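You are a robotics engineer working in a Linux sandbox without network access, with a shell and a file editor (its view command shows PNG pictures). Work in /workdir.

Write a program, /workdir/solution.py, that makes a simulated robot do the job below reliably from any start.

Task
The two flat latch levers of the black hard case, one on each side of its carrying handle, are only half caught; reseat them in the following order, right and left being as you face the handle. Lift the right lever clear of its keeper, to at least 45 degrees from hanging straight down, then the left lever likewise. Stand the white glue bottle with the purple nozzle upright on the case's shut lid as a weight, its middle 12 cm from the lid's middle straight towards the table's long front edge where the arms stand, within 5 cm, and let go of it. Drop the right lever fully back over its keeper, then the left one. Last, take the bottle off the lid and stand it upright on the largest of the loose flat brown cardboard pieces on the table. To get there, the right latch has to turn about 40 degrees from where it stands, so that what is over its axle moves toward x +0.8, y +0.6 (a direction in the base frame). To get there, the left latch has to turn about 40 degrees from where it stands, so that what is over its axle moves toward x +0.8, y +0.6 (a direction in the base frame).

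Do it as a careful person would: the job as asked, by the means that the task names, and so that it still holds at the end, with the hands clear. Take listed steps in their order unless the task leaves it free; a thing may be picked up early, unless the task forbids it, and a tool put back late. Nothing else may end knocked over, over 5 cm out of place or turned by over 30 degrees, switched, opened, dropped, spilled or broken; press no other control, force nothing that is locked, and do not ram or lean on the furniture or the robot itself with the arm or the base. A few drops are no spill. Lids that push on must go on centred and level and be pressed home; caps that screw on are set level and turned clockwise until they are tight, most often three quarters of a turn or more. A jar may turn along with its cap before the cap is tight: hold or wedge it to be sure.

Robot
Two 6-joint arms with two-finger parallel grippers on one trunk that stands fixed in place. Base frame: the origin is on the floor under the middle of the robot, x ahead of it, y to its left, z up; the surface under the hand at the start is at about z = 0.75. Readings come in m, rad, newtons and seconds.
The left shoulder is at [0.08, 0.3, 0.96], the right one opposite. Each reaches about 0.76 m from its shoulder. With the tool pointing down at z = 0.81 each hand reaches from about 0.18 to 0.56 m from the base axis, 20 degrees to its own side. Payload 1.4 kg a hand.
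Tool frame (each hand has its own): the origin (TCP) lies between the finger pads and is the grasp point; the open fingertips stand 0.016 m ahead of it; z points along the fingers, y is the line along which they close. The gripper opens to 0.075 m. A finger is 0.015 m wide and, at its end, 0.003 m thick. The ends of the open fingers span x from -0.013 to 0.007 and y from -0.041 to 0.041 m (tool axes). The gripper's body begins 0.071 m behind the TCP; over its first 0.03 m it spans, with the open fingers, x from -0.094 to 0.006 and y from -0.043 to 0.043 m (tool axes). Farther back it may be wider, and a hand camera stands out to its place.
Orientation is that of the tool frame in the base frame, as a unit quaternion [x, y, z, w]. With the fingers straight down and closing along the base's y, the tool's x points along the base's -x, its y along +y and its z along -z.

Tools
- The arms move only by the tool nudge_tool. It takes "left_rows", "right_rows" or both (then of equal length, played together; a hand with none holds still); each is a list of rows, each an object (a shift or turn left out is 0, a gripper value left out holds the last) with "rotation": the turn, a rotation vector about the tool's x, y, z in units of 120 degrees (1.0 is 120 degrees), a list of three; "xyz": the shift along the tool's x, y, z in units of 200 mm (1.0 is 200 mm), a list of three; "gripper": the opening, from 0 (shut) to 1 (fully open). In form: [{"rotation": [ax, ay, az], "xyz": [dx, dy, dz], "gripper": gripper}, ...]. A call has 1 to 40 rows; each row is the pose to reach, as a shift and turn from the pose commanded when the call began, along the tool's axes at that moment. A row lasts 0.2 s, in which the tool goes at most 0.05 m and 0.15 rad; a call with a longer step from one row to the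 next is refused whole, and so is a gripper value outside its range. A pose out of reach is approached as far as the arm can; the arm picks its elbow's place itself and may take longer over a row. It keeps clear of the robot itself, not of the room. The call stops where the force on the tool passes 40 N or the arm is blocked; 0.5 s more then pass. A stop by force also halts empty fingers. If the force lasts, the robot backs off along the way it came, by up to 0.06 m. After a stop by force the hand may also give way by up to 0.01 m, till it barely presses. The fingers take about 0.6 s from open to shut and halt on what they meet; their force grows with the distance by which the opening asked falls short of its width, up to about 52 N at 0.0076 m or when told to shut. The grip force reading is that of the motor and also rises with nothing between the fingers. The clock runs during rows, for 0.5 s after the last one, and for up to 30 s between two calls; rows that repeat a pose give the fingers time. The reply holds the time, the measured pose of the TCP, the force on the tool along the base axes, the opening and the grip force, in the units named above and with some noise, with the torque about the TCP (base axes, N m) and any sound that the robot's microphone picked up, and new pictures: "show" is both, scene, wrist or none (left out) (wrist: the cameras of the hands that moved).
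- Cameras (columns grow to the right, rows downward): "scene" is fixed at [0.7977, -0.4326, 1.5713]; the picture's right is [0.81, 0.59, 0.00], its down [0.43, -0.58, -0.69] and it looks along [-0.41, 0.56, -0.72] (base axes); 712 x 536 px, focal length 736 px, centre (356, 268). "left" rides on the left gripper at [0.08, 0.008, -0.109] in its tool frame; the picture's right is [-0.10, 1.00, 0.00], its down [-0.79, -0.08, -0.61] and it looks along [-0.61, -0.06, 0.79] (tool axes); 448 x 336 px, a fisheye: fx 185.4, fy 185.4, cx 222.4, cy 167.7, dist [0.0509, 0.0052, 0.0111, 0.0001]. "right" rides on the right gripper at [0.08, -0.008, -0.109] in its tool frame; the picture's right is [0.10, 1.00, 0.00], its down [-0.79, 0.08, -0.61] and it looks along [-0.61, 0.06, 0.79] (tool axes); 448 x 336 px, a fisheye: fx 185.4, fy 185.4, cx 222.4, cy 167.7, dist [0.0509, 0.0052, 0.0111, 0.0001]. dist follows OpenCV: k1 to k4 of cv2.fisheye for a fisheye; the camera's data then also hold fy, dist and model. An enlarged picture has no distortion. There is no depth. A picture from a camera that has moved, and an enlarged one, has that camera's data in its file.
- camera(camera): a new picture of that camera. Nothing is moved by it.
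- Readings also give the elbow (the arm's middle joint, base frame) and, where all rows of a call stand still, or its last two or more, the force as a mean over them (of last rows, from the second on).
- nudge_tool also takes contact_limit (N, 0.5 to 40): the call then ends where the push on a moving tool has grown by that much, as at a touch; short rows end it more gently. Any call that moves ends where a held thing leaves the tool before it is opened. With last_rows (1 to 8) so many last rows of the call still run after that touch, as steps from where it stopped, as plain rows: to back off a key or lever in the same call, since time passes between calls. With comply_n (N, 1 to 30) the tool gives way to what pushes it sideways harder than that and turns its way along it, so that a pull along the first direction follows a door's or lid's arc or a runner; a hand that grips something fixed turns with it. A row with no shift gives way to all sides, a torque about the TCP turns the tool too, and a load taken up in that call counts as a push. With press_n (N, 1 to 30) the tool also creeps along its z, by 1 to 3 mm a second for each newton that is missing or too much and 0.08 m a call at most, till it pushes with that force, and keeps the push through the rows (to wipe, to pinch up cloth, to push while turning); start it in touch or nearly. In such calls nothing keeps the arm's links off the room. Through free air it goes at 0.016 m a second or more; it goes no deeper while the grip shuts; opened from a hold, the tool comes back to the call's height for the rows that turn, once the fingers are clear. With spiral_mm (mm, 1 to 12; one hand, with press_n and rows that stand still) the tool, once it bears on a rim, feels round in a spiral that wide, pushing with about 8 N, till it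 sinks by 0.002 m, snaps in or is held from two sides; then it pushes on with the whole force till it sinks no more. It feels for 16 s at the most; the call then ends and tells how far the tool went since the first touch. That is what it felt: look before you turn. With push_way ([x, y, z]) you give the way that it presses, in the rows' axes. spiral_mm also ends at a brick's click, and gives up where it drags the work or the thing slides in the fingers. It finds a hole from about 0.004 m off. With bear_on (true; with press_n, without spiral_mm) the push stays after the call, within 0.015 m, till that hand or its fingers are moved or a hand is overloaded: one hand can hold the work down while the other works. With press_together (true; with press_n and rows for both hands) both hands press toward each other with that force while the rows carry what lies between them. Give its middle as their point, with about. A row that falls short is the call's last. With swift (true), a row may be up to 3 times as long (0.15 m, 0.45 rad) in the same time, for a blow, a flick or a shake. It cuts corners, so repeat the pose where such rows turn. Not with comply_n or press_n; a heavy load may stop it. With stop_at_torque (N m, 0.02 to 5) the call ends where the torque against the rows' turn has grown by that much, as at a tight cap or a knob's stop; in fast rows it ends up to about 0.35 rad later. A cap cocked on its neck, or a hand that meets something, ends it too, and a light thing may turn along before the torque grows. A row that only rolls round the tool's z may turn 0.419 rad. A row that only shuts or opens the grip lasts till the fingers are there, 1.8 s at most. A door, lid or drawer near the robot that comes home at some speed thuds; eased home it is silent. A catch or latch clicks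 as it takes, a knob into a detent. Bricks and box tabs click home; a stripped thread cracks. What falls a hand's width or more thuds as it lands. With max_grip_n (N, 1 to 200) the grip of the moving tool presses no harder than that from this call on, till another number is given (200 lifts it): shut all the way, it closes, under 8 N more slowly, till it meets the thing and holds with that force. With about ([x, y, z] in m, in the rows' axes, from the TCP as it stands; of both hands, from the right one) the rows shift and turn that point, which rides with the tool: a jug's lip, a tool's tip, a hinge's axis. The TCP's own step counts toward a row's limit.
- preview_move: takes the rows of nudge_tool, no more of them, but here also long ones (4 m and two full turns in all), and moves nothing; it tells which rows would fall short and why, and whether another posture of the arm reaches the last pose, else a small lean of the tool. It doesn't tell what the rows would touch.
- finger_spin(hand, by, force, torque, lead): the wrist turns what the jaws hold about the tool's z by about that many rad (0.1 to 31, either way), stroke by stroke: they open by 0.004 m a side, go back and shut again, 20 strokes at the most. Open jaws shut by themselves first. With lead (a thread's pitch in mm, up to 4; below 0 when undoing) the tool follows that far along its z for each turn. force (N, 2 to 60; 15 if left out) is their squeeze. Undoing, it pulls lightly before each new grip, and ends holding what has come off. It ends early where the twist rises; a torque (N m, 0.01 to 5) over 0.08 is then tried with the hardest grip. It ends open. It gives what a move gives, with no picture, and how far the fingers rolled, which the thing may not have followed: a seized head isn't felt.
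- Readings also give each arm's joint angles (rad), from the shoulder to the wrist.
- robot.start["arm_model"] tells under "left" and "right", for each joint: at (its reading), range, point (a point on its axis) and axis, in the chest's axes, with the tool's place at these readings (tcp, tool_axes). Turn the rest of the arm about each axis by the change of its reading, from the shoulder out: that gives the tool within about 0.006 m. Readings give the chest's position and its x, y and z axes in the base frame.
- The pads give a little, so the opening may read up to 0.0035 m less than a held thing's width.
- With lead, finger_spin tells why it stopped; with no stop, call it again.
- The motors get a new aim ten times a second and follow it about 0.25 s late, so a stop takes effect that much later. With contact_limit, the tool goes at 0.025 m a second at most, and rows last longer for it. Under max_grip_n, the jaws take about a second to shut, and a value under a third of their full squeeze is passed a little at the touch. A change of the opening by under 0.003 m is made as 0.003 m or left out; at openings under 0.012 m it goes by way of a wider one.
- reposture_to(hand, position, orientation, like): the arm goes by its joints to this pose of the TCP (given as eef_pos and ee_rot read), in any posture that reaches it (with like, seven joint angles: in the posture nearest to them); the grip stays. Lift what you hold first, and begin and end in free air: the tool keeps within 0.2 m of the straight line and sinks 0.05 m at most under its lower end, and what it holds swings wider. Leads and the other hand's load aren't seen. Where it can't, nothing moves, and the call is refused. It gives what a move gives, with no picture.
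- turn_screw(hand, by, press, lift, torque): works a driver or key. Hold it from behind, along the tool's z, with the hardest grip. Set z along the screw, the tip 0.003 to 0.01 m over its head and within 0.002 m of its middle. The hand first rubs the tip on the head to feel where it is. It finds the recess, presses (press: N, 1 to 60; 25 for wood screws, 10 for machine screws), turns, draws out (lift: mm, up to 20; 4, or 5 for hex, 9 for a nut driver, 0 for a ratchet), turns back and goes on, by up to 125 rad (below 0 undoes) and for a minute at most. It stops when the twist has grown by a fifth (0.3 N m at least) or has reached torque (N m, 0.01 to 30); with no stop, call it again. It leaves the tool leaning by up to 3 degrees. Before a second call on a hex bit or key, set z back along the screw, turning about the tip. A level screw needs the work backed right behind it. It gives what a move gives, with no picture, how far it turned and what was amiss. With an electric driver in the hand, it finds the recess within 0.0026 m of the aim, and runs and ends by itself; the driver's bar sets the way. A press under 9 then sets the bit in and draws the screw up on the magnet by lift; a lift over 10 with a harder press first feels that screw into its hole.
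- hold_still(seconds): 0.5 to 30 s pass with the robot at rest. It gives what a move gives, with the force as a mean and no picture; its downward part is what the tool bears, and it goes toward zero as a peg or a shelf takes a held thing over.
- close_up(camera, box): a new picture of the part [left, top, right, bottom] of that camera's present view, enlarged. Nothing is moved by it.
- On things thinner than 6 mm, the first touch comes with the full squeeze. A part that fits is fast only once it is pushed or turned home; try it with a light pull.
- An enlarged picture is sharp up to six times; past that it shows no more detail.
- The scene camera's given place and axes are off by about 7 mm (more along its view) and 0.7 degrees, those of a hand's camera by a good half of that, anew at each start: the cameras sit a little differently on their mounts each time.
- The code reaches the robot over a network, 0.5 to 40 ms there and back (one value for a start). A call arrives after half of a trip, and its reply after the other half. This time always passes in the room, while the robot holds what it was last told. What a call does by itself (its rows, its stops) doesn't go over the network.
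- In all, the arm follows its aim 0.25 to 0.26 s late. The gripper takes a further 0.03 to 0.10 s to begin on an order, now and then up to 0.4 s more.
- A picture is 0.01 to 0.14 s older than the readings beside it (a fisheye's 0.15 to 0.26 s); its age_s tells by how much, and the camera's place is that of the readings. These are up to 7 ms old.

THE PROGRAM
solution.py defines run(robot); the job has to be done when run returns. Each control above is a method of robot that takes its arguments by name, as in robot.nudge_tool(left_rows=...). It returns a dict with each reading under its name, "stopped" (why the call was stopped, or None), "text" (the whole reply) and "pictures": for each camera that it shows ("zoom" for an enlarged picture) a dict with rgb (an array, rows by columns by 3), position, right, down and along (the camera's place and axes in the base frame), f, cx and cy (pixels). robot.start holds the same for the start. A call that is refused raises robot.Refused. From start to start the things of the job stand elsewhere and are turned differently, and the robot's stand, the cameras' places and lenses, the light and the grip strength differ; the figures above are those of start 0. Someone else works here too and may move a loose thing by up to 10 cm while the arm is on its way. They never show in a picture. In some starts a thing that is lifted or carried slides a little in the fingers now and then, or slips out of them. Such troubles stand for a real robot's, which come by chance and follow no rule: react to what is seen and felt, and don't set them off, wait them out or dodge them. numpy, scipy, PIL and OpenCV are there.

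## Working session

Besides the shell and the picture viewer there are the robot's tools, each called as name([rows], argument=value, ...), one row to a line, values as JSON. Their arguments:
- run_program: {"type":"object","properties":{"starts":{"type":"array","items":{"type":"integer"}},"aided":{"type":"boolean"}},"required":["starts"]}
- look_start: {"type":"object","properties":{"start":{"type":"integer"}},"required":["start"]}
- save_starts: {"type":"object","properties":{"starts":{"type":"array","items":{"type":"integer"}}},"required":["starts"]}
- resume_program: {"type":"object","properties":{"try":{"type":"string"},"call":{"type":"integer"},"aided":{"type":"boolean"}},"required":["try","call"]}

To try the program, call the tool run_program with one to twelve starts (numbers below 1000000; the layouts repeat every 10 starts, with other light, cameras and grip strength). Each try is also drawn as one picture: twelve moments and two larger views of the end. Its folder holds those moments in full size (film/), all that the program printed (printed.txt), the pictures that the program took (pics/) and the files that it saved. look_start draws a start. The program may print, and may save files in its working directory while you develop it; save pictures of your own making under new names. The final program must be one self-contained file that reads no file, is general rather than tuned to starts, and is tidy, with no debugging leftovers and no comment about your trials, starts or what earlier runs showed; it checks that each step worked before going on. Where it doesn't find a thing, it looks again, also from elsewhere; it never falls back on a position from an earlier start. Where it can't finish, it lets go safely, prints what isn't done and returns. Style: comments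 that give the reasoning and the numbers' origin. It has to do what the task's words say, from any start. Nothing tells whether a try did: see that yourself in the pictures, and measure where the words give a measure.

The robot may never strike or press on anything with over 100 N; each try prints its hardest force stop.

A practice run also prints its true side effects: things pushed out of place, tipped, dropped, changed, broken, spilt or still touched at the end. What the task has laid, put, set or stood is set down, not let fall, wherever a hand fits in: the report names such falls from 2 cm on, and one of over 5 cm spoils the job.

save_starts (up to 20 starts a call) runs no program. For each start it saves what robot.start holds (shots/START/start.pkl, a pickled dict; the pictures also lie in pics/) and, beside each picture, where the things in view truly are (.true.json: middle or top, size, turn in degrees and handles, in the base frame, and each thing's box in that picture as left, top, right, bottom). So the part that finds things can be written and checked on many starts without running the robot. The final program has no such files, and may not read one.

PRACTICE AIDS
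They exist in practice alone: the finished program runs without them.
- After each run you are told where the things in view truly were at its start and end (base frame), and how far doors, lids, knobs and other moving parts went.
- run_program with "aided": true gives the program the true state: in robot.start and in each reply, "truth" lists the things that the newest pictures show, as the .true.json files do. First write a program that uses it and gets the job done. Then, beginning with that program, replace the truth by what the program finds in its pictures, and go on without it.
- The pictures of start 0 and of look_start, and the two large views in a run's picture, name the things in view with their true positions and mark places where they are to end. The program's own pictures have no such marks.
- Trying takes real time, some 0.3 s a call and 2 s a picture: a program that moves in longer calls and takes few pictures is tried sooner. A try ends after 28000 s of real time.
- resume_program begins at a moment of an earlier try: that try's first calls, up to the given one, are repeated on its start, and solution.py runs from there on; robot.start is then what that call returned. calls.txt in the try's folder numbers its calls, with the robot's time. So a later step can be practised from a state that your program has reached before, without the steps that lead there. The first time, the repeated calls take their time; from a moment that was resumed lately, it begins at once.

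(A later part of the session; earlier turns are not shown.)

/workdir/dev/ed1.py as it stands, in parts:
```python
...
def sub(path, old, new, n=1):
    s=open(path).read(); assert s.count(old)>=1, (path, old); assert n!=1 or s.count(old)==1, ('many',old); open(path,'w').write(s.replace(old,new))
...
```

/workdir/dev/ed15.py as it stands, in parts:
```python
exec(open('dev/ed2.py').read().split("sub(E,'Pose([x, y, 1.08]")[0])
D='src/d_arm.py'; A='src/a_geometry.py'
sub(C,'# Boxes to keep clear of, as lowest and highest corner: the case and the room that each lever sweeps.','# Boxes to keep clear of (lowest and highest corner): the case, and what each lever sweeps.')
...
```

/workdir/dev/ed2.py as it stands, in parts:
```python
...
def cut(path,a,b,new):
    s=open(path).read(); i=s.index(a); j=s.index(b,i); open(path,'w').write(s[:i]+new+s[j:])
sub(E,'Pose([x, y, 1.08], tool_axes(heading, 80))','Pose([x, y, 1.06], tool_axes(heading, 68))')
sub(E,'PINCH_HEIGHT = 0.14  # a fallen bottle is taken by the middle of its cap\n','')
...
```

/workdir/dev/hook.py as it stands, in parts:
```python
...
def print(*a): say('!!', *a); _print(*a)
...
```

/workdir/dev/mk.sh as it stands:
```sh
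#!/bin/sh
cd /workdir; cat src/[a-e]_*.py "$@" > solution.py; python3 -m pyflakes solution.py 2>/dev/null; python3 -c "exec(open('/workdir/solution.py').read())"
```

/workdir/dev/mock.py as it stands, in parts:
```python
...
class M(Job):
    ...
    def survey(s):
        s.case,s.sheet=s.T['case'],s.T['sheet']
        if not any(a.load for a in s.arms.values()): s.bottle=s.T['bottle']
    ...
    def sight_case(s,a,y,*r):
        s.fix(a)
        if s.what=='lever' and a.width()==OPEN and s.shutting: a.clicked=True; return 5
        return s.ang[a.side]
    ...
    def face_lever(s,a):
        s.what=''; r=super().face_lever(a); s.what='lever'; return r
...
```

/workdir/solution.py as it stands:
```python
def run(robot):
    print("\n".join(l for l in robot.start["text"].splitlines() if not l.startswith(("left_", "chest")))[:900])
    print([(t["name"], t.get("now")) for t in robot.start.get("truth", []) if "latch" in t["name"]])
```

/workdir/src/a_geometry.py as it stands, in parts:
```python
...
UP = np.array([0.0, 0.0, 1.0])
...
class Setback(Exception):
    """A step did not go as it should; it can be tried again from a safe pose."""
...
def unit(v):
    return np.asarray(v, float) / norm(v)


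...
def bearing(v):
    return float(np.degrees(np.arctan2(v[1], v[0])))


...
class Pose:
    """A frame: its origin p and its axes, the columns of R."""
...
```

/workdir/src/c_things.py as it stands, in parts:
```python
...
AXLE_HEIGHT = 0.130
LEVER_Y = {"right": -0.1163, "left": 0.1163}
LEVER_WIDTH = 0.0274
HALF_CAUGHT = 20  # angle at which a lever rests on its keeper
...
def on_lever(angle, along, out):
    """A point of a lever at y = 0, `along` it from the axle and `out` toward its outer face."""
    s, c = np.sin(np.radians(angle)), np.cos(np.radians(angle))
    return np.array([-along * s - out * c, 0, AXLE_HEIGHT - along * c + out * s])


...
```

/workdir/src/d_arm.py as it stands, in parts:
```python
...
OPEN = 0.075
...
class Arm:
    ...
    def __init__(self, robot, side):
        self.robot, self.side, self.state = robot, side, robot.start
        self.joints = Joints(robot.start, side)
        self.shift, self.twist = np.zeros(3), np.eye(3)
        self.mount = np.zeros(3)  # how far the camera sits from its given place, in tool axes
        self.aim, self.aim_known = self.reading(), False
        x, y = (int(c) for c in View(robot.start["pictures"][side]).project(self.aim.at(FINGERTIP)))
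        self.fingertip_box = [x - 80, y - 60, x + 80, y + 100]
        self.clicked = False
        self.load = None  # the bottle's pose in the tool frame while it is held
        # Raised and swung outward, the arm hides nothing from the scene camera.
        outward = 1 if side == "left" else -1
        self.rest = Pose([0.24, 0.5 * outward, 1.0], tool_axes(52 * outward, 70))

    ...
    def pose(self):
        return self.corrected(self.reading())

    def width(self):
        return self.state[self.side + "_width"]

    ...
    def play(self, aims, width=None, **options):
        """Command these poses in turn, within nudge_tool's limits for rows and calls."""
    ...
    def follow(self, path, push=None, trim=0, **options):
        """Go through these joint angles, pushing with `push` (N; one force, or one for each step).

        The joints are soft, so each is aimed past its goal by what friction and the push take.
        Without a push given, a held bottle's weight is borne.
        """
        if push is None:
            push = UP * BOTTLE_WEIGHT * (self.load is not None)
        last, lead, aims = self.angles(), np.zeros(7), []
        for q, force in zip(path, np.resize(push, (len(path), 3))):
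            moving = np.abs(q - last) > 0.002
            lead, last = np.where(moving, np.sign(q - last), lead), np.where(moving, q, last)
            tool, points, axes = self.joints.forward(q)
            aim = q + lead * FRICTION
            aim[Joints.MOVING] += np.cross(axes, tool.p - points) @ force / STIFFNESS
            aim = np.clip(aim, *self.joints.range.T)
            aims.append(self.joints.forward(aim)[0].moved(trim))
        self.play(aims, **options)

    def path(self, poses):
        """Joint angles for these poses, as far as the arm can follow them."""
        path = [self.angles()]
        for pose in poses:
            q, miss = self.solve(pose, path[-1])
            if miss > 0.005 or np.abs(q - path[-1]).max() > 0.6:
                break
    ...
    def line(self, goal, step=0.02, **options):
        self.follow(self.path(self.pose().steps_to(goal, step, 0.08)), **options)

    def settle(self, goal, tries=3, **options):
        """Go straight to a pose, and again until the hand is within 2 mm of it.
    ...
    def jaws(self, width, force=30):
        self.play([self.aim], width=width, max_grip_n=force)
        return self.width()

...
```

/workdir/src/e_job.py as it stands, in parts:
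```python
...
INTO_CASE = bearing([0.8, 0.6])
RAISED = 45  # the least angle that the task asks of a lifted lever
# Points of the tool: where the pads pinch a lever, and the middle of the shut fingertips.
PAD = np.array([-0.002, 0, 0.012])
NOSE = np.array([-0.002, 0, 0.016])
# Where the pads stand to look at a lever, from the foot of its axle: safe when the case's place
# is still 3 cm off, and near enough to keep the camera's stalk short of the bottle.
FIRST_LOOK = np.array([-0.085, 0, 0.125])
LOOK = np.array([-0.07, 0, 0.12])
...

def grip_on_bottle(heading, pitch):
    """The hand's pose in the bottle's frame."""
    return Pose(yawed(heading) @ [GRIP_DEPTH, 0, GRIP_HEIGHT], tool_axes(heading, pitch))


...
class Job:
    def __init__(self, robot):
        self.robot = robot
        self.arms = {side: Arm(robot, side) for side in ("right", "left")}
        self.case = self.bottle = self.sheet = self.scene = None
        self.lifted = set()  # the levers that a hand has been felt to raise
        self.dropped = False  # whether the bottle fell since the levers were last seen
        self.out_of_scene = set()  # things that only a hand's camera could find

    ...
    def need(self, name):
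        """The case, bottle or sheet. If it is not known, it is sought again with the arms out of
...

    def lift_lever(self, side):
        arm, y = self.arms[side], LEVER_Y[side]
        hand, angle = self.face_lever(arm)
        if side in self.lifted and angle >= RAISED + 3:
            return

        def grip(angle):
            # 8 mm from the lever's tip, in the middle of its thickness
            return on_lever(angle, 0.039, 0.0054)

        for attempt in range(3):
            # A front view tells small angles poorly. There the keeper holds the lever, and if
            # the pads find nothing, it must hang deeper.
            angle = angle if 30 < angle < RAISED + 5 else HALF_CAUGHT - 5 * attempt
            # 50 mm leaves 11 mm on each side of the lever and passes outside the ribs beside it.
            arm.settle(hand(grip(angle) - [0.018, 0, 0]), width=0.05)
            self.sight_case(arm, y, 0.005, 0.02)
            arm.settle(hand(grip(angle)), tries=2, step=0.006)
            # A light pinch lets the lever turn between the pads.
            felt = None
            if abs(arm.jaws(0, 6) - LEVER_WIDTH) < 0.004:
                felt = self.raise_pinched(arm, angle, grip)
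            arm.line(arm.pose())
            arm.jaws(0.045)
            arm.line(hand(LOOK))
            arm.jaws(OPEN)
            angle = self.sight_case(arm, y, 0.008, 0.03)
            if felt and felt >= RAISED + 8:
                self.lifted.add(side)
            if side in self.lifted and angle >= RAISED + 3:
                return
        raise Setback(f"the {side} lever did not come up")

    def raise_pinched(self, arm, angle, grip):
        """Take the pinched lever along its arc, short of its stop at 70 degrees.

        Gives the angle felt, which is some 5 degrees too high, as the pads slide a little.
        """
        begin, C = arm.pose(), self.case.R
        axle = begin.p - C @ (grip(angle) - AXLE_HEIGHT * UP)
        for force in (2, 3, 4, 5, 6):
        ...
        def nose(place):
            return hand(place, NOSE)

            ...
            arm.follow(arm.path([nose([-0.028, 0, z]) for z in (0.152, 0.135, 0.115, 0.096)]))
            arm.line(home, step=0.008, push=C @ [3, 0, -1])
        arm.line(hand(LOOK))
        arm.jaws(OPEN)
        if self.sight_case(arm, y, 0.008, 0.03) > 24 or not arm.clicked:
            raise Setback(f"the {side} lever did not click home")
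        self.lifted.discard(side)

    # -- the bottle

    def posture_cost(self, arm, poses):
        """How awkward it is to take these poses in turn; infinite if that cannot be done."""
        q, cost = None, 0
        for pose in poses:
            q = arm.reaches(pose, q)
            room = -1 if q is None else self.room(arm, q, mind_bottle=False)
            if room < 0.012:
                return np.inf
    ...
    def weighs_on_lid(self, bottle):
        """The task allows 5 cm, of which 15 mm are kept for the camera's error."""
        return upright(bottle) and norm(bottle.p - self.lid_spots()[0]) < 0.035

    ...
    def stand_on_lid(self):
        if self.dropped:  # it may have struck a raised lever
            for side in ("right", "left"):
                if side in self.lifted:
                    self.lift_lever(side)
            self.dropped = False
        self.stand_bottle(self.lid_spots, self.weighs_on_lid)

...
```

```bash
cd /workdir; grep -n "" runs/023_start11/trace.txt | sed -n '/>> lift_lever right/,/>> lift_lever left/p' | tail -42 | sed 's/p \[[^]]*\] //; s/  */ /g; s/\[ /[/g' | cut -c1-165
```

```text
66: TRUTH [19.9, 19.6, 0.4] [0.503, -0.036, 0.837] -43.0 0 [0.37, 0.197, 0.751] [0.819, 0.192, 0.898]
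67: r #40 t 65.7 nose [-14.2 -118.2 96. ] lag [2.1 -2.1 7.4] F [-7.5, -3.5, 1.1] w 0.0281 6.5 
68: TRUTH [34.8, 19.6, 0.4] [0.503, -0.036, 0.837] -43.0 0 [0.37, 0.197, 0.751] [0.819, 0.192, 0.898]
69: r #41 t 67.0 nose [-26.1 -121.5 104.1] lag [-2.9 -1.5 -20.2] F [8.0, 2.2, -3.9] w 0.0278 6.2 
70: TRUTH [50.5, 19.6, 0.5] [0.503, -0.036, 0.837] -43.0 0 [0.37, 0.197, 0.751] [0.819, 0.192, 0.899]
71: r #42 t 68.3 nose [-34.2 -121.1 115.4] lag [-7.5 -3.9 -37.3] F [12.7, 3.7, -6.4] w 0.0278 6.6 
72: felt 60.4
73: TRUTH [50.7, 19.6, 0.5] [0.503, -0.036, 0.837] -43.0 0 [0.37, 0.197, 0.751] [0.819, 0.192, 0.898]
74: r #43 t 69.0 nose [-34.9 -121.2 113.6] lag [-0.5 -0.5 -1.8] F [3.6, 1.4, -0.4] w 0.0278 5.9 
75: TRUTH [50.7, 19.6, 0.4] [0.503, -0.036, 0.837] -43.0 0 [0.37, 0.197, 0.751] [0.819, 0.192, 0.898]
76: r #44 t 70.0 nose [-34.8 -120.9 113.6] lag [-0.6 -0.1 -1.7] F [4.5, 1.8, -1.4] w 0.0448 0.1 
77: r #45 t 70.9 nose [-67.6 -114.6 113.2] lag [-2.2 1.5 -10.8] F [6.5, 3.5, -2.6] w 0.0448 0.1 
78: r #46 t 71.8 nose [-67.9 -114.6 113.5] lag [-2.5 1.3 -10.5] F [6.1, 2.6, -2.2] w 0.0748 0.1 
79: [16] front 0.68 [-0.1 -4.1 -0. ]
80: bias right [-12.8 -11.7 15. ] [-0.9 -1.1 5.3]
81: lever 18
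82: r #48 t 73.7 nose [-31.6 -118.4 92.2] lag [-0.2 -3.4 5. ] F [-13.7, -3.9, 3.4] w 0.05 0.1 
83: r #49 t 74.4 nose [-28.7 -114.9 93.8] lag [1.4 -3.7 6.1] F [-13.1, -4.7, 4.1] w 0.05 0.1 
84: [17] front 0.65 [0.6 4.6 -0.6]
85: bias right [-12.9 -17. 15.1] [-1.7 -1.8 3.5]
86: lever 52
87: r #51 t 76.5 nose [-11.5 -118.2 95.4] lag [2. -2.4 8.3] F [9.0, 2.4, -0.7] w 0.05 0.1 
88: r #52 t 77.2 nose [-11.1 -116. 93.9] lag [2.4 -2.4 9.4] F [-12.1, -4.6, 3.0] w 0.05 0.1 
89: TRUTH [51.2, 19.6, 0.4] [0.503, -0.036, 0.837] -43.0 0 [0.37, 0.197, 0.751] [0.819, 0.192, 0.898]
90: r #53 t 80.1 nose [-11.5 -118.3 93.3] lag [3.3 -4.4 8.9] F [-3.8, -3.4, 1.4] w 0.0278 7.2 
91: TRUTH [70.0, 19.6, 0.5] [0.503, -0.036, 0.837] -43.0 0 [0.37, 0.197, 0.751] [0.819, 0.192, 0.899]
92: r #54 t 81.4 nose [-20.4 -122.1 105.1] lag [0.8 0.6 -13.9] F [17.2, 6.6, -6.4] w 0.0278 8.1 
93: TRUTH [70.0, 19.6, 0.8] [0.503, -0.036, 0.837] -43.0 0 [0.37, 0.197, 0.751] [0.818, 0.191, 0.9]
94: r #55 t 82.7 nose [-30.3 -120.5 110.6] lag [-4.3 -3.1 -36.6] F [14.9, 5.2, -7.5] w 0.0281 8.1 
95: TRUTH [70.0, 19.6, 1.2] [0.503, -0.036, 0.837] -43.0 0 [0.37, 0.197, 0.751] [0.819, 0.192, 0.901]
96: r #56 t 84.1 nose [-31.4 -120.9 114.3] lag [-5.8 -3.6 -45. ] F [16.6, 6.2, -7.3] w 0.0278 8.3 
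97: felt 58.5
98: TRUTH [70.0, 19.5, 1.2] [0.503, -0.036, 0.837] -43.0 0 [0.37, 0.197, 0.751] [0.819, 0.192, 0.901]
99: r #57 t 85.0 nose [-32. -120.8 112.6] lag [-0.5 -0.2 -1.7] F [5.2, 3.3, -1.6] w 0.0278 7.5 
100: TRUTH [70.0, 19.5, 0.4] [0.503, -0.036, 0.837] -43.0 0 [0.37, 0.197, 0.751] [0.818, 0.191, 0.898]
101: r #58 t 85.9 nose [-31.9 -120.5 112.7] lag [-0.6 0.1 -1.6] F [3.8, 1.8, -0.4] w 0.0448 0.0 ['heard: pop']
102: r #59 t 87.0 nose [-66.9 -115.3 115.6] lag [-1.1 1.1 -8.4] F [5.0, 2.8, -4.1] w 0.0448 0.0 ['heard: snap']
103: r #60 t 88.0 nose [-66.9 -115.2 115.1] lag [-1.2 1.2 -8.9] F [4.7, 2.1, -1.8] w 0.0748 0.0 
104: [18] front 0.68 [-1.2 -4.2 0.9]
105: bias right [-12.1 -12. 14.8] [-1. -1.4 5.2]
106: lever 70
107:>> lift_lever left t 88.0 call 61
```

```bash
cd /workdir; cat > dev/ed16.py <<'EOF'
exec(open('dev/ed2.py').read().split("sub(E,'Pose([x, y, 1.08]")[0])
D='src/d_arm.py'; A='src/a_geometry.py'
sub(D,'''        Without a push given, a held bottle's weight is borne.
        """
        if push is None:
''','''        Without a push given, the way has to be free, and a held bottle's weight is borne.
        """
        touching = push is not None
        if not touching:
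''')
sub(D,'''        self.play(aims, **options)

    def path(''','''        try:
            self.play(aims, **options)
        except Setback as stop:
            # Being blocked by what it is meant to push on only ends that push.
            if not (touching and "blocked" in str(stop)):
                raise

    def path(''')
sub(D,'''        self.clicked = False
''','''        self.clicked = False  # whether a latch was heard since this was last cleared
''')
sub(E,'''RAISED = 45  # the least angle that the task asks of a lifted lever
''','''# The task asks for 45 degrees of a lifted lever, and a hand's camera tells that angle to 4.
# A shut lever it sees almost square on, where anything up to 24 degrees looks much the same.
RAISED, HANGING = 50, 24
''')
sub(E,"self.lifted = set()  # the levers that a hand has been felt to raise","self.lifted = set()  # the levers that a hand has had hold of and that are not shut yet")
cut(E,'''    def lift_lever(self''','''    # -- the bottle
''','''    def lift_lever(self, side):
        arm, y = self.arms[side], LEVER_Y[side]
        hand, angle = self.face_lever(arm)

        def is_up(angle):
            return side in self.lifted and angle >= RAISED

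        for attempt in range(4):
            if is_up(angle):
                return
            # A front view tells small angles poorly. There the keeper holds the lever, and if
            # the pads find nothing, it must hang deeper.
            angle = angle if 30 < angle < RAISED else HALF_CAUGHT - 5 * attempt
            # 50 mm leaves 11 mm on each side of the lever and passes outside the ribs beside it.
            arm.settle(hand(grip_on_lever(angle) - [0.018, 0, 0]), width=0.05)
            was_up = is_up(self.sight_case(arm, y, 0.005, 0.02))
            if not was_up:
                arm.settle(hand(grip_on_lever(angle)), tries=2, step=0.006)
                # A light pinch lets the lever turn between the pads.
                if abs(arm.jaws(0, 6) - LEVER_WIDTH) < 0.004:
                    self.lifted.add(side)
                    self.raise_pinched(arm, angle)
                arm.line(arm.pose())
                arm.jaws(0.045)
            arm.line(hand(LOOK))
            arm.jaws(OPEN)
            if was_up:
                return
            angle = self.sight_case(arm, y, 0.008, 0.03)
        raise Setback(f"the {side} lever did not come up")

    def raise_pinched(self, arm, angle):
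        """Take the pinched lever along its arc, short of its stop at 70 degrees.

        The pads slide a little, so the lever stays some 5 degrees behind the angle felt.
        """
        begin, C = arm.pose(), self.case.R
        arm.clicked = False

        def radius(angle):
            return C @ (grip_on_lever(angle) - AXLE_HEIGHT * UP)

        axle = begin.p - radius(angle)
        for force in (2, 3, 4, 5, 6):
            angles = np.linspace(angle, min(angle + 22, 64), 5)[1:]
            arm.follow(arm.path([Pose(axle + radius(a), begin.R) for a in angles]),
                       [force * unit(radius(a + 1) - radius(a - 1)) for a in angles])
            x, _, z = C.T @ (arm.pose().p - axle)
            angle = bearing([-z, -x]) - bearing(PINCH)
            if angle > 59 or abs(arm.width() - LEVER_WIDTH) > 0.004:
                return

    def shut_lever(self, side):
        arm, y = self.arms[side], LEVER_Y[side]
        self.survey()
        if not self.weighs_on_lid(self.need("bottle")):
            self.stand_on_lid()
        hand, angle = self.face_lever(arm)
        # A lever that clicked home just before a setback will not click again.
        if angle > HANGING or not arm.clicked:
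            arm.clicked = False
            self.stroke_lever(arm, lambda place: hand(place, NOSE))
            arm.line(hand(LOOK))
            arm.jaws(OPEN)
            if self.sight_case(arm, y, 0.008, 0.03) > HANGING or not arm.clicked:
                raise Setback(f"the {side} lever did not click home")
        self.lifted.discard(side)

    def stroke_lever(self, arm, nose):
        """Push a lever down with the shut fingertips, which nose() places, until it clicks."""
        C = self.case.R
        arm.jaws(0, 20)
        # Over the raised lever, then down along the arc of its face, 36 mm from the axle.
        arm.line(nose([-0.06, 0, 0.15]))
        arm.settle(nose([-0.034, 0, 0.142]), tries=2)
        arm.follow(arm.path([nose(on_lever(a, 0.036, 0.009)) for a in np.linspace(75, 10, 12)]))
        home = nose(on_lever(0, 0.036, 0.010))
        arm.line(home, push=C @ [2, 0, -1])
        # While the lid stands a hair open, the lever stops on its keeper at 7 degrees, and a
        # harder push on its face only slides the case. A press on its top end lowers the lid
        # and tips the lever home.
        for x in (-0.002, -0.005, 0.001, -0.008):
            if arm.clicked:
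                return
            arm.follow(arm.path([nose([-0.028, 0, z]) for z in (0.1, 0.115, 0.13, 0.145, 0.152)]))
            arm.settle(nose([x, 0, 0.152]), tries=2, step=0.01)
            for force in (4, 6, 9):
                if not arm.clicked:
                    arm.line(nose([x, 0, 0.141]), push=-force * UP)
            arm.line(nose([x, 0, 0.156]))
            arm.follow(arm.path([nose([-0.028, 0, z]) for z in (0.152, 0.135, 0.115, 0.096)]))
            arm.line(home, step=0.008, push=C @ [3, 0, -1])

''')
sub(E,'''NOSE = np.array([-0.002, 0, 0.016])
''','''NOSE = np.array([-0.002, 0, 0.016])
# A lever is pinched 8 mm from its tip, in the middle of its thickness: along it, and outward.
PINCH = (0.039, 0.0054)
''')
sub(E,'''def grip_on_bottle(heading, pitch):''','''def grip_on_lever(angle):
    return on_lever(angle, *PINCH)


def grip_on_bottle(heading, pitch):''')
EOF
python3 dev/ed16.py; awk 'length>100{print FILENAME":"FNR": "length": "$0}' src/*.py; grep -n "RAISED" src/*.py; sed -i "s/^wrap(Job, 'raise_pinched'.*//" dev/hook.py; sed -i "s/def raise_pinched(s,a,\*r): .*/def raise_pinched(s,a,*r): super().raise_pinched(a,*r); s.ang[a.side]=58/" dev/mock.py; cd dev; python3 mock.py 20 1
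```

```text
src/e_job.py:7:RAISED, HANGING = 50, 24
src/e_job.py:336:            return side in self.lifted and angle >= RAISED
src/e_job.py:343:            angle = angle if 30 < angle < RAISED else HALF_CAUGHT - 5 * attempt
done 20 of 20 takes Counter({2: 13, 3: 7}) worst time 6
```

```bash
cd /workdir; dev/mk.sh dev/hook.py; cat dev/sm.py
```

```text
import sys,re,glob,ast
import numpy as np
for d in sorted(glob.glob('/workdir/runs/%s_*'%sys.argv[1]),key=lambda d:int(d.split('start')[-1])):
    try: T=open(d+'/trace.txt').read().splitlines()
    except Exception: print(d,'no trace'); continue
    fr=[float(m.group(1)) for l in T if (m:=re.search(r'\] front ([\d.]+)',l))]
    bo=[]
    for i,l in enumerate(T):
        if 'bias' in l and (m:=re.search(r'\] bottle ([\d.]+)',T[i-1])): bo.append(m.group(1)[1:])
    hv=[m.group(1) for i,l in enumerate(T[:-1]) if (m:=re.search(r'\] bottle ([\d.]+)',l)) and 'bias' not in T[i+1] and 'best_of' not in T[i+1]]
    tru=[]; marks=[]
    for l in T:
        if 'TRUTH' in l:
            x=l.split('TRUTH')[1]; m=re.match(r' (\[.*?\]) (\[.*?\]|None) (\S+) (\S+) (\[.*?\]|None) (\[.*?\]|None)',x)
            tru.append([ast.literal_eval(g) for g in m.groups()])
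        if l.startswith('>> shut_lever right') and tru and not marks: marks=tru[-1]
    steps=''.join({'lift_lever':'L','shut_lever':'S','take_bottle':'t','put_bottle':'p','put_aside':'C','withdraw':'W','stand_up':'U','relay':'C'}.get(l.split()[1],'')+(l.split()[2][0] if l.split()[1] in('take_bottle',) else '') for l in T if l.startswith('>>'))
    lev=[l.split()[-1] for l in T if l.startswith('   lever')]
    print(d.split('/')[-1],steps,'front min %.2f'%min(fr or [0]),'bottle',','.join(bo),'hover',','.join(hv),'lev',','.join(lev))
    if marks and marks[1] and marks[5]:
        print('    up',marks[0][:2],'lid miss %.0f mm'%(1e3*np.hypot(marks[1][0]-marks[5][0]+.12,marks[1][1]-marks[5][1])),'max tilt',max(t[3] or 0 for t in tru),'end',tru[-1][0],'sheet miss %.0f mm'%(1e3*np.hypot(*(np.array(tru[-1][1][:2])-tru[-1][4][:2]))),'sheets',len({tuple(t[4] or ()) for t in tru}))
    for l in T:
        if l.startswith('!!') and 'is done' not in l: print('   ',l[:170])
```

run_program(starts=[311,61,71,81,91,111], aided=true)

```text
start 311: the program ran to its end; ended at 261 s after 149 calls; force stops 0; side effects: none; picture: runs/032_start311/film.png
truly, at the start (base frame, m): right latch middle [0.736, -0.008, 0.86], turned to 19.6 degrees (shut 0.0, open 70.0); left latch middle [0.603, 0.182, 0.86], turned to 19.6 degrees (shut 0.0, open 70.0); glue bottle middle [0.513, -0.086, 0.837], turned -48.0 degrees; case lid middle [0.819, 0.192, 0.898], turned to 0.4 degrees (shut 0.0, open 112.0); cardboard sheet middle [0.37, 0.197, 0.751], turned -70.0 degrees; pencil middle [0.53, 0.39, 0.754], turned -70.0 degrees; cardboard offcut middle [0.521, 0.571, 0.751], turned -130.0 degrees; pen pot middle [0.66, 0.51, 0.799], turned -90.0 degrees; carrying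 handle middle [0.677, 0.092, 0.793], turned to 0.0 degrees (shut 0.0, open 90.0); cardboard offcut middle [0.441, 0.669, 0.751], turned -65.0 degrees; craft stick middle [0.545, -0.65, 0.751], turned -78.0 degrees; wooden ball middle [0.774, -0.142, 0.778], turned -90.0 degrees; eraser middle [0.565, 0.685, 0.756], turned -105.0 degrees; case computer middle [0.821, 0.193, 0.806], turned -55.0 degrees
truly, at the end (base frame, m): right latch middle [0.743, -0.004, 0.856], turned to -0.0 degrees (shut 0.0, open 70.0); left latch middle [0.609, 0.187, 0.856], turned to -0.0 degrees (shut 0.0, open 70.0); glue bottle middle [0.377, 0.199, 0.84], turned -51.0 degrees; case lid middle [0.819, 0.192, 0.898], turned to 0.2 degrees (shut 0.0, open 112.0); cardboard sheet middle [0.37, 0.197, 0.751], turned -70.0 degrees; cardboard offcut middle [0.441, 0.669, 0.751], turned -65.0 degrees; cardboard offcut middle [0.521, 0.571, 0.751], turned -130.0 degrees; pencil middle [0.53, 0.39, 0.754], turned -70.0 degrees; craft stick middle [0.545, -0.65, 0.751], turned -78.0 degrees
truly, parts that move: right latch turns from 0 (shut) to 70 (open) degrees: 19.6 at the start, -0 to 52.3 on the way, -0 at the end; left latch turns from 0 (shut) to 70 (open) degrees: 19.6 at the start, -0 to 60.2 on the way, -0 at the end; case lid turns from 0 (shut) to 112 (open) degrees: 0.4 at the start, 0.2 to 0.5 on the way, 0.2 at the end; carrying handle turns from 0 (shut) to 90 (open) degrees: 0 at the start, 0 to 0 on the way, -0 at the end
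The job is done.

start 61: the program ran to its end; ended at 304 s after 182 calls; force stops 0; side effects: none; picture: runs/032_start61/film.png
truly, at the start (base frame, m): right latch middle [0.736, -0.008, 0.86], turned to 19.6 degrees (shut 0.0, open 70.0); left latch middle [0.603, 0.182, 0.86], turned to 19.6 degrees (shut 0.0, open 70.0); glue bottle middle [0.513, -0.086, 0.837], turned -48.0 degrees; case lid middle [0.819, 0.192, 0.898], turned to 0.4 degrees (shut 0.0, open 112.0); cardboard sheet middle [0.37, 0.197, 0.751], turned -70.0 degrees; pencil middle [0.53, 0.39, 0.754], turned -70.0 degrees; cardboard offcut middle [0.521, 0.571, 0.751], turned -130.0 degrees; pen pot middle [0.66, 0.51, 0.799], turned -90.0 degrees; carrying handle middle [0.677, 0.092, 0.793], turned to 0.0 degrees (shut 0.0, open 90.0); cardboard offcut middle [0.441, 0.669, 0.751], turned -65.0 degrees; craft stick middle [0.545, -0.65, 0.751], turned -78.0 degrees; wooden ball middle [0.774, -0.142, 0.778], turned -90.0 degrees; eraser middle [0.565, 0.685, 0.756], turned -105.0 degrees; case computer middle [0.821, 0.193, 0.806], turned -55.0 degrees
truly, at the end (base frame, m): right latch middle [0.743, -0.004, 0.856], turned to 0.0 degrees (shut 0.0, open 70.0); left latch middle [0.609, 0.187, 0.856], turned to 0.0 degrees (shut 0.0, open 70.0); glue bottle middle [0.378, 0.195, 0.84], turned -61.0 degrees; case lid middle [0.819, 0.192, 0.898], turned to 0.2 degrees (shut 0.0, open 112.0); cardboard sheet middle [0.37, 0.197, 0.751], turned -70.0 degrees; cardboard offcut middle [0.441, 0.669, 0.751], turned -65.0 degrees; cardboard offcut middle [0.521, 0.571, 0.751], turned -130.0 degrees; pencil middle [0.53, 0.39, 0.754], turned -70.0 degrees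; craft stick middle [0.545, -0.65, 0.751], turned -78.0 degrees
truly, parts that move: right latch turns from 0 (shut) to 70 (open) degrees: 19.6 at the start, 0 to 54.7 on the way, 0 at the end; left latch turns from 0 (shut) to 70 (open) degrees: 19.6 at the start, -0 to 58.2 on the way, 0 at the end; case lid turns from 0 (shut) to 112 (open) degrees: 0.4 at the start, 0.1 to 0.5 on the way, 0.2 at the end; carrying handle turns from 0 (shut) to 90 (open) degrees: 0 at the start, 0 to 0 on the way, -0 at the end
Setback in 'lift the right lever': stopped in row 1 (left hand): the held thing left the tool
The job is done.

start 71: the program ran to its end; ended at 257 s after 149 calls; force stops 0; side effects: none; picture: runs/032_start71/film.png
truly, at the start (base frame, m): right latch middle [0.736, -0.008, 0.86], turned to 19.6 degrees (shut 0.0, open 70.0); left latch middle [0.603, 0.182, 0.86], turned to 19.6 degrees (shut 0.0, open 70.0); glue bottle middle [0.513, -0.086, 0.837], turned -48.0 degrees; case lid middle [0.819, 0.192, 0.898], turned to 0.4 degrees (shut 0.0, open 112.0); cardboard sheet middle [0.37, 0.197, 0.751], turned -70.0 degrees; pencil middle [0.53, 0.39, 0.754], turned -70.0 degrees; cardboard offcut middle [0.521, 0.571, 0.751], turned -130.0 degrees; pen pot middle [0.66, 0.51, 0.799], turned -90.0 degrees; carrying handle middle [0.677, 0.092, 0.793], turned to 0.0 degrees (shut 0.0, open 90.0); cardboard offcut middle [0.441, 0.669, 0.751], turned -65.0 degrees; craft stick middle [0.545, -0.65, 0.751], turned -78.0 degrees; wooden ball middle [0.774, -0.142, 0.778], turned -90.0 degrees; eraser middle [0.565, 0.685, 0.756], turned -105.0 degrees; case computer middle [0.821, 0.193, 0.806], turned -55.0 degrees
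truly, at the end (base frame, m): right latch middle [0.743, -0.004, 0.856], turned to -0.0 degrees (shut 0.0, open 70.0); left latch middle [0.609, 0.187, 0.856], turned to -0.0 degrees (shut 0.0, open 70.0); glue bottle middle [0.369, 0.196, 0.84], turned -64.0 degrees; case lid middle [0.819, 0.192, 0.898], turned to 0.2 degrees (shut 0.0, open 112.0); cardboard sheet middle [0.37, 0.197, 0.751], turned -70.0 degrees; cardboard offcut middle [0.441, 0.669, 0.751], turned -65.0 degrees; cardboard offcut middle [0.521, 0.571, 0.751], turned -130.0 degrees; pencil middle [0.53, 0.39, 0.754], turned -70.0 degrees; craft stick middle [0.545, -0.65, 0.751], turned -78.0 degrees
truly, parts that move: right latch turns from 0 (shut) to 70 (open) degrees: 19.6 at the start, -0 to 52.5 on the way, -0 at the end; left latch turns from 0 (shut) to 70 (open) degrees: 19.6 at the start, -0 to 59.2 on the way, -0 at the end; case lid turns from 0 (shut) to 112 (open) degrees: 0.4 at the start, 0.2 to 0.5 on the way, 0.2 at the end; carrying handle turns from 0 (shut) to 90 (open) degrees: 0 at the start, 0 to 0 on the way, -0 at the end
The job is done.

start 81: the program ran to its end; ended at 340 s after 202 calls; force stops 0; side effects: none; picture: runs/032_start81/film.png
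truly, at the start (base frame, m): right latch middle [0.736, -0.008, 0.86], turned to 19.6 degrees (shut 0.0, open 70.0); left latch middle [0.603, 0.182, 0.86], turned to 19.6 degrees (shut 0.0, open 70.0); glue bottle middle [0.513, -0.086, 0.837], turned -48.0 degrees; case lid middle [0.819, 0.192, 0.898], turned to 0.4 degrees (shut 0.0, open 112.0); cardboard sheet middle [0.37, 0.197, 0.751], turned -70.0 degrees; pencil middle [0.53, 0.39, 0.754], turned -70.0 degrees; cardboard offcut middle [0.521, 0.571, 0.751], turned -130.0 degrees; pen pot middle [0.66, 0.51, 0.799], turned -90.0 degrees; carrying handle middle [0.677, 0.092, 0.793], turned to 0.0 degrees (shut 0.0, open 90.0); cardboard offcut middle [0.441, 0.669, 0.751], turned -65.0 degrees; craft stick middle [0.545, -0.65, 0.751], turned -78.0 degrees; wooden ball middle [0.774, -0.142, 0.778], turned -90.0 degrees; eraser middle [0.565, 0.685, 0.756], turned -105.0 degrees; case computer middle [0.821, 0.193, 0.806], turned -55.0 degrees
truly, at the end (base frame, m): right latch middle [0.742, -0.004, 0.856], turned to 0.0 degrees (shut 0.0, open 70.0); left latch middle [0.609, 0.187, 0.856], turned to -0.0 degrees (shut 0.0, open 70.0); glue bottle middle [0.371, 0.201, 0.84], turned -63.0 degrees; case lid middle [0.819, 0.192, 0.898], turned to 0.2 degrees (shut 0.0, open 112.0); cardboard sheet middle [0.37, 0.197, 0.751], turned -70.0 degrees; cardboard offcut middle [0.441, 0.669, 0.751], turned -65.0 degrees; cardboard offcut middle [0.521, 0.571, 0.751], turned -130.0 degrees; pencil middle [0.53, 0.39, 0.754], turned -70.0 degrees; craft stick middle [0.545, -0.65, 0.751], turned -78.0 degrees
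truly, parts that move: right latch turns from 0 (shut) to 70 (open) degrees: 19.6 at the start, 0 to 53.2 on the way, 0 at the end; left latch turns from 0 (shut) to 70 (open) degrees: 19.6 at the start, -0 to 58.7 on the way, -0 at the end; case lid turns from 0 (shut) to 112 (open) degrees: 0.4 at the start, 0.2 to 0.5 on the way, 0.2 at the end; carrying handle turns from 0 (shut) to 90 (open) degrees: 0 at the start, 0 to 0 on the way, -0 at the end
Setback in 'drop the right lever': the right lever did not click home
The job is done.

start 91: the program ran to its end; ended at 259 s after 145 calls; force stops 0; side effects: none; picture: runs/032_start91/film.png
truly, at the start (base frame, m): right latch middle [0.736, -0.008, 0.86], turned to 19.6 degrees (shut 0.0, open 70.0); left latch middle [0.603, 0.182, 0.86], turned to 19.6 degrees (shut 0.0, open 70.0); glue bottle middle [0.513, -0.086, 0.837], turned -48.0 degrees; case lid middle [0.819, 0.192, 0.898], turned to 0.4 degrees (shut 0.0, open 112.0); cardboard sheet middle [0.37, 0.197, 0.751], turned -70.0 degrees; pencil middle [0.53, 0.39, 0.754], turned -70.0 degrees; cardboard offcut middle [0.521, 0.571, 0.751], turned -130.0 degrees; pen pot middle [0.66, 0.51, 0.799], turned -90.0 degrees; carrying handle middle [0.677, 0.092, 0.793], turned to 0.0 degrees (shut 0.0, open 90.0); cardboard offcut middle [0.441, 0.669, 0.751], turned -65.0 degrees; craft stick middle [0.545, -0.65, 0.751], turned -78.0 degrees; wooden ball middle [0.774, -0.142, 0.778], turned -90.0 degrees; eraser middle [0.565, 0.685, 0.756], turned -105.0 degrees; case computer middle [0.821, 0.193, 0.806], turned -55.0 degrees
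truly, at the end (base frame, m): right latch middle [0.743, -0.004, 0.856], turned to 0.0 degrees (shut 0.0, open 70.0); left latch middle [0.609, 0.187, 0.856], turned to -0.0 degrees (shut 0.0, open 70.0); glue bottle middle [0.391, 0.199, 0.84], turned -52.0 degrees; case lid middle [0.819, 0.192, 0.898], turned to 0.2 degrees (shut 0.0, open 112.0); cardboard sheet middle [0.37, 0.197, 0.751], turned -70.0 degrees; cardboard offcut middle [0.441, 0.669, 0.751], turned -65.0 degrees; cardboard offcut middle [0.521, 0.571, 0.751], turned -130.0 degrees; pencil middle [0.53, 0.39, 0.754], turned -70.0 degrees; craft stick middle [0.545, -0.65, 0.751], turned -78.0 degrees
truly, parts that move: right latch turns from 0 (shut) to 70 (open) degrees: 19.6 at the start, 0 to 52.4 on the way, 0 at the end; left latch turns from 0 (shut) to 70 (open) degrees: 19.6 at the start, -0 to 55.9 on the way, -0 at the end; case lid turns from 0 (shut) to 112 (open) degrees: 0.4 at the start, 0.2 to 0.5 on the way, 0.2 at the end; carrying handle turns from 0 (shut) to 90 (open) degrees: 0 at the start, 0 to 0 on the way, -0 at the end
The job is done.

start 111: the program ran to its end; ended at 279 s after 168 calls; force stops 0; side effects: none; picture: runs/032_start111/film.png
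truly, at the start (base frame, m): right latch middle [0.736, -0.008, 0.86], turned to 19.6 degrees (shut 0.0, open 70.0); left latch middle [0.603, 0.182, 0.86], turned to 19.6 degrees (shut 0.0, open 70.0); glue bottle middle [0.513, -0.086, 0.837], turned -48.0 degrees; case lid middle [0.819, 0.192, 0.898], turned to 0.4 degrees (shut 0.0, open 112.0); cardboard sheet middle [0.37, 0.197, 0.751], turned -70.0 degrees; pencil middle [0.53, 0.39, 0.754], turned -70.0 degrees; cardboard offcut middle [0.521, 0.571, 0.751], turned -130.0 degrees; pen pot middle [0.66, 0.51, 0.799], turned -90.0 degrees; carrying handle middle [0.677, 0.092, 0.793], turned to 0.0 degrees (shut 0.0, open 90.0); cardboard offcut middle [0.441, 0.669, 0.751], turned -65.0 degrees; craft stick middle [0.545, -0.65, 0.751], turned -78.0 degrees; wooden ball middle [0.774, -0.142, 0.778], turned -90.0 degrees; eraser middle [0.565, 0.685, 0.756], turned -105.0 degrees; case computer middle [0.821, 0.193, 0.806], turned -55.0 degrees
truly, at the end (base frame, m): right latch middle [0.743, -0.004, 0.856], turned to -0.0 degrees (shut 0.0, open 70.0); left latch middle [0.609, 0.187, 0.856], turned to -0.0 degrees (shut 0.0, open 70.0); glue bottle middle [0.376, 0.2, 0.84], turned -52.0 degrees; case lid middle [0.819, 0.192, 0.898], turned to 0.2 degrees (shut 0.0, open 112.0); cardboard sheet middle [0.37, 0.197, 0.751], turned -70.0 degrees; cardboard offcut middle [0.441, 0.669, 0.751], turned -65.0 degrees; cardboard offcut middle [0.521, 0.571, 0.751], turned -130.0 degrees; pencil middle [0.53, 0.39, 0.754], turned -70.0 degrees; craft stick middle [0.545, -0.65, 0.751], turned -78.0 degrees
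truly, parts that move: right latch turns from 0 (shut) to 70 (open) degrees: 19.6 at the start, -0 to 54.1 on the way, -0 at the end; left latch turns from 0 (shut) to 70 (open) degrees: 19.6 at the start, -0 to 56.4 on the way, -0 at the end; case lid turns from 0 (shut) to 112 (open) degrees: 0.4 at the start, 0.2 to 0.5 on the way, 0.2 at the end; carrying handle turns from 0 (shut) to 90 (open) degrees: 0 at the start, 0 to 0 on the way, -0 at the end
The job is done.
```

```bash
cd /workdir; for s in 81; do sed -n '/>> shut_lever right/,/>> shut_lever left/p' runs/032_start$s/trace.txt | grep -v survey | sed 's/p \[[^]]*\] //; s/ t [0-9.]* / /; s/ w 0.*//; s/  */ /g; s/\[ /[/g; s/^ TRUTH \(\[[^]]*\]\).*/T\1/' | cut -c1-120 | tr '\n' '|' | sed 's/|T/ T/g; s/|/\n/g' | awk '{print}' | head -75; done
```

```text
>> shut_lever right call 87
 r #90 nose [-66.6 -115.3 250.5] lag [0.8 -2.2 10.6] F [4.0, 1.9, 2.4]
 r #92 nose [-67.1 -118.4 119.8] lag [-1.4 -1.5 3. ] F [-2.7, -0.2, 2.5]
 [33] front 0.62 [0.7 1.9 2.8]
 bias right [-14.2 17.7 13.2] [-2.1 -0.9 5.2]
 lever 54
 r #94 nose [-67.5 -118.4 117.6] lag [-0.9 -0.2 3.3] F [-3.1, -0.9, 1.9]
 r #95 nose [-60.8 -116.2 146. ] lag [-1.2 -3.9 -13.6] F [1.2, 0.5, -3.0]
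 r #96 nose [-33.8 -117.5 144.3] lag [1. -1.9 7.6] F [-10.1, -4.3, 2.0]
 r #97 nose [-34. -116.9 143.9] lag [2.8 -0.4 13.3] F [-1.1, -1.2, 2.6] T[17.2, 58.6, 0.3]
 r #98 nose [-15.5 -117.5 98.1] lag [0.9 -2. 7.5] F [-13.0, -5.7, 3.5] T[9.8, 58.6, 0.3]
 r #99 nose [-10.7 -114. 90.6] lag [1.4 -1.9 8. ] F [-14.6, -5.9, 4.4]
 r #100 nose [-30.7 -112.3 138.9] lag [-3.4 2.9 -15.4] F [1.5, 0.8, -2.9]
 r #101 nose [-1.8 -117.5 153.3] lag [1.3 -1.9 7.1] F [-0.9, -1.8, 0.6]
 r #102 nose [-15. -113.9 91.3] lag [3.3 0.2 12.2] F [-1.2, -0.6, 1.8]
 r #103 nose [-23. -112.2 68.3] lag [-2.1 -2.1 -8.2] F [-2.4, -2.1, 0.9]
 r #104 nose [-29.6 -109.4 52.8] lag [4.9 -0.6 13.1] F [-7.8, -4.0, 3.2]
 r #105 nose [-3.8 -116.1 145.9] lag [-3. -2.9 -23. ] F [-2.0, -1.0, -1.8]
 r #106 nose [-27.5 -113.5 99.5] lag [-2. 3.1 6.1] F [-0.7, 0.9, 2.1] T[9.4, 58.6, 0.3]
 r #107 nose [-10.3 -111.7 93.9] lag [0.1 -1.7 7.8] F [-9.5, -3.8, 3.4]
 r #108 nose [-30.6 -114. 139.7] lag [-2.4 1.6 -14.6] F [3.5, 1.5, -3.2]
 r #109 nose [-4.1 -117.2 155.2] lag [1.6 -1.1 8.7] F [8.2, 1.9, -0.6]
 r #110 nose [-6.3 -116.5 149.6] lag [0.6 -0.8 2.2] F [4.3, 0.9, 0.2]
 r #111 nose [-15.3 -112.9 94.2] lag [2.1 1.3 7.4] F [-1.9, -1.6, 1.7]
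 r #112 nose [-26.2 -111.1 67.2] lag [-2.9 -1.4 -9.5] F [-3.1, -0.9, -0.7]
 r #113 nose [-33.2 -109.4 55. ] lag [3.6 1. 14.5] F [-1.4, -1.1, 1.5]
 r #114 nose [-6.6 -115.9 147. ] lag [-3.1 -2.3 -21.9] F [-3.7, -0.3, -1.5]
 r #115 nose [-27.9 -114.3 97.7] lag [-1.8 2.2 4.4] F [-4.6, -1.1, 3.3] T[8.7, 58.6, 0.3]
 r #116 nose [-9.5 -112. 93.8] lag [0.9 -1.5 7.7] F [-10.5, -4.2, 3.0]
 r #117 nose [-31.7 -113.4 139.7] lag [-3.6 1.4 -14.6] F [4.0, 0.0, -3.1]
 r #118 nose [2.2 -117.1 154.5] lag [2. -0.9 8.1] F [12.9, 3.8, -1.9]
 r #119 nose [-1.9 -115. 144.6] lag [-1.4 -1.9 -11.2] F [8.6, 2.3, -0.8] T[7.9, 58.6, 0.3]
 r #120 nose [-9.4 -112.8 98.3] lag [1.8 1.5 12. ] F [-8.4, -4.0, 1.9]
 r #121 nose [-18.8 -110.7 71.6] lag [-2.1 -0.3 -4.6] F [-4.9, -2.3, -0.2]
 r #122 nose [-27.5 -108.8 51.5] lag [2.9 1.3 12.5] F [-9.8, -3.1, 4.0] T[8.1, 58.6, 0.3]
 r #123 nose [-0.8 -116.4 143.2] lag [-2.7 -3.1 -25.7] F [9.8, 2.5, -4.1]
 r #124 nose [-28.8 -113.3 94.7] lag [-3.3 2.7 1.5] F [-11.5, -4.4, 4.2]
 r #125 nose [-10.1 -112. 93.2] lag [0.5 -2.1 7.2] F [-11.3, -5.3, 2.9]
 r #126 nose [-30.2 -113.4 139.7] lag [-2.5 2.5 -14.7] F [5.9, 2.3, -3.7]
 r #127 nose [-7.9 -117. 152.8] lag [0.8 -1.5 6.4] F [-9.8, -4.2, 1.7]
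 r #128 nose [-21.8 -112. 94. ] lag [2.5 0.1 14.1] F [-8.3, -3.2, 3.3]
 r #129 nose [-28.3 -110.7 73.5] lag [-2.4 -0.3 -3.7] F [3.5, 1.0, -1.5]
 r #130 nose [-38.8 -109.4 51.9] lag [2.4 -1.7 11. ] F [-13.7, -4.6, 3.2]
 r #131 nose [-10. -115.2 147.9] lag [-3.6 -3.1 -20.9] F [-0.3, -0.8, -2.6]
 r #132 nose [-28.8 -112.5 95.6] lag [-3.5 3.1 2.4] F [-8.6, -2.4, 3.3]
 r #133 nose [-9.5 -111.2 93. ] lag [0.4 -0.8 7.1] F [-7.8, -3.6, 2.8]
 r #134 nose [-66.4 -114.9 115.9] lag [-1. 1.9 -8.7] F [6.6, 2.0, -3.1]
 r #135 nose [-67.8 -114.2 113.6] lag [-2.6 1.6 -10.9] F [5.2, 2.0, -2.6]
 [34] front 0.61 [-0.3 -1. -2.9]
 bias right [-14.1 18.3 14.8] [-2.3 -1.8 4.8]
 lever 8
!! Setback in 'drop the right lever': the right lever did not click home
>> withdraw call 136
 r #137 nose [-67.1 -112.4 115. ] lag [-0.5 1.3 -0.5] F [0.3, -0.6, -0.3]
 r #138 nose [-67.1 -112.4 115.1] lag [-0.5 1.3 -0.4] F [1.0, 0.0, -0.1]
 r #139 nose [-107.4 -110.9 116.9] lag [-1.4 2. -9.2] F [6.4, 1.5, -3.7]
 r #140 nose [-107.5 -111. 116.6] lag [-1.4 1.9 -9.5] F [3.8, 1.6, -2.0]
 r #142 nose [-713.6 -223.3 250.6] lag [2.2 -0.9 -0.2] F [0.1, 1.9, -1.3]
>> shut_lever right call 143
 r #146 nose [-66.3 -115.5 253.1] lag [1.2 -2.2 12.3] F [0.5, -0.8, 2.4]
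 r #148 nose [-66.9 -116.9 118.1] lag [-2. -0.4 1.2] F [-9.5, -4.5, 3.2]
 [40] front 0.60 [0.6 2.2 -0.8]
 [40] front 0.60 [0.5 2.2 -0.9]
 [40] front 0.60 [0.8 2.3 -0.9]
 [40] front 0.61 [0.8 2.5 -0.6]
 bias right [-14.8 16.1 16.1] [-2.2 -1.3 5. ]
 lever 8
 r #150 nose [-67.4 -119.1 121.8] lag [-0.5 -0.1 3.6] F [-2.5, -0.5, 1.5]
 r #151 nose [-60.4 -115.4 143.5] lag [-1.4 -3.1 -15.9] F [-1.0, -0.3, -3.5]
 r #152 nose [-33.8 -116.7 145.8] lag [0.4 -1.1 9.2] F [-10.3, -5.1, 2.9]
 r #153 nose [-34.3 -115.9 141. ] lag [0.3 0.2 7.9] F [2.9, 0.7, 1.0]
 r #154 nose [-15. -116.4 97.7] lag [0.8 -0.9 7.1] F [-12.9, -4.8, 5.2] T[6.9, 58.6, 0.3]
 r #155 nose [-10. -115.5 95.8] lag [3.3 -2.7 13.4] F [-8.6, -3.8, 5.1]
 r #156 nose [-28.2 -113.6 147.6] lag [-0.8 3.2 -7.1] F [5.1, 2.1, -2.7]
 r #157 nose [-1. -116.8 156.2] lag [1.4 -0.7 9.8] F [-5.9, -3.1, 1.5]
```

```bash
cd /workdir; cat > dev/t50.py <<'EOF'
import glob,re,sys
import numpy as np
for f in sorted(sum((glob.glob('runs/%s_*/trace.txt'%r) for r in sys.argv[1:]),[]),key=lambda f:(int(f.split('start')[1].split('/')[0])%10,f)):
    L=open(f).read().splitlines(); out=[]; side=None; T=None
    for i,l in enumerate(L):
        if l.startswith('>>'):
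            side=l.split()[2][0] if 'shut_lever' in l else None
            if side: out.append(' || '+side); k=0; prev=None; face=False
        m=re.search(r'TRUTH \[([-\d., ]+)\]',l)
        if m: T=[float(x) for x in m.group(1).split(',')]
        m=re.search(r'nose \[(.*?)\] lag \[(.*?)\]',l)
        if side and m and ' w 0.0 ' in l:
            n=np.array(m.group(1).split(),float); lag=np.array(m.group(2).split(),float)
            ck='*' if 'click' in l else 'B' if 'blocked' in l else ''
            if not face and n[0]>-20 and n[2]<110 and prev is not None and prev[0]>-25: face=True; out.append('f%.0f@%.0f%s'%(n[0],T[side=='l'],ck))
            elif face and (lag[2]>22 or n[2]<85 or ck or (prev[2]>140 and prev[0]>-12 and n[2]<120 and n[0]>-24)): out.append('(%.0f,%.0f)%s'%(n[0],n[2],ck))
            prev=n
    print(f.split('start')[1].split('/')[0].ljust(6),' '.join(out)[:200])
EOF
python3 dev/t50.py 023 024 026 030 032
```

```text
10      || r f-15@7 (-6,138)*  || l f-10@-0*
20      || r f-15@7 (-1,144)*  || l f-9@-0*
101130  || r f-14@7 (-7,136)*  || l f-8@-0*
11      || r f-11@10 (-16,91) (-25,68) (-30,57) (-18,93) (-28,70) (-34,57) (2,146)*  || l f-9@-0*
21      || r  || l f-9@-0*
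1001    || r f-11@8 (-14,92) (-22,70) (-24,67) (-17,91) (-26,68) (-28,66) (1,144)*  || l f-8@-0*
311     || r f-10@7 (1,145)*  || l f-8@-0*
111     || r f-10@7 (-14,93) (-22,70) (-25,64) (-15,97) (-25,67) (-27,66) (2,142)*  || l f-10@-0*
311     || r f-11@8 (-1,145)*  || l f-8@-0*
61      || r f-11@7 (-4,142) (-5,141)*  || l f-8@-0*
71      || r f-11@7 (-1,144)*  || l f-8@-0*
81      || r f-11@10 (-15,91) (-23,68) (-30,53) (-15,94) (-26,67) (-33,55) (-9,98) (-19,72) (-28,52) (-22,94) (-28,74) (-39,52)  || r f-10@7 (-13,92)*  || l f-7@-0*
91      || r f-10@7 (0,145)*  || l
12      || r f-15@7 (-6,139)*  || l f-9@-0*
22      || r f-15@7 (-6,138)*  || l f-9@-0*
2342    || r f-14@7 (-10,134)*  || l f-6@-0*
13      || r f-12@7 (-6,133)*  || l f-12@-0
23      || r f-15@7 (-6,138)*  || l f-10@-0*
30473   || r  || l f-10@-0*
14      || r f-14@7 (-4,141)*  || l f-8@-0*
4564    || r f-15@7 (-2,145)*  || l f-7@-0*
15      || r f-16@7 (-2,143)*  || l f-11@-0*
55605   || r f-14@7 (-1,145)*  || l f-9@-0*
16      || r f-15@7 (-8,135)*  || l f-10@-0*
6786    || r f-14@7 (-6,141)*  || l f-11@-0*
17      || r f-15@7 (-5,141)*  || l f-9@-0*
70897   || r  || l
18      || r f-14@7 (-7,132)*  || l f-8@-0*
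8918    || r f-13@7 (-6,135)*  || l f-11@-0*
19      || r f-15@7 (-2,145)*  || l f-8@-0*
91029   || r f-15@7 (-9,131)*  || l f-8@-0*
```

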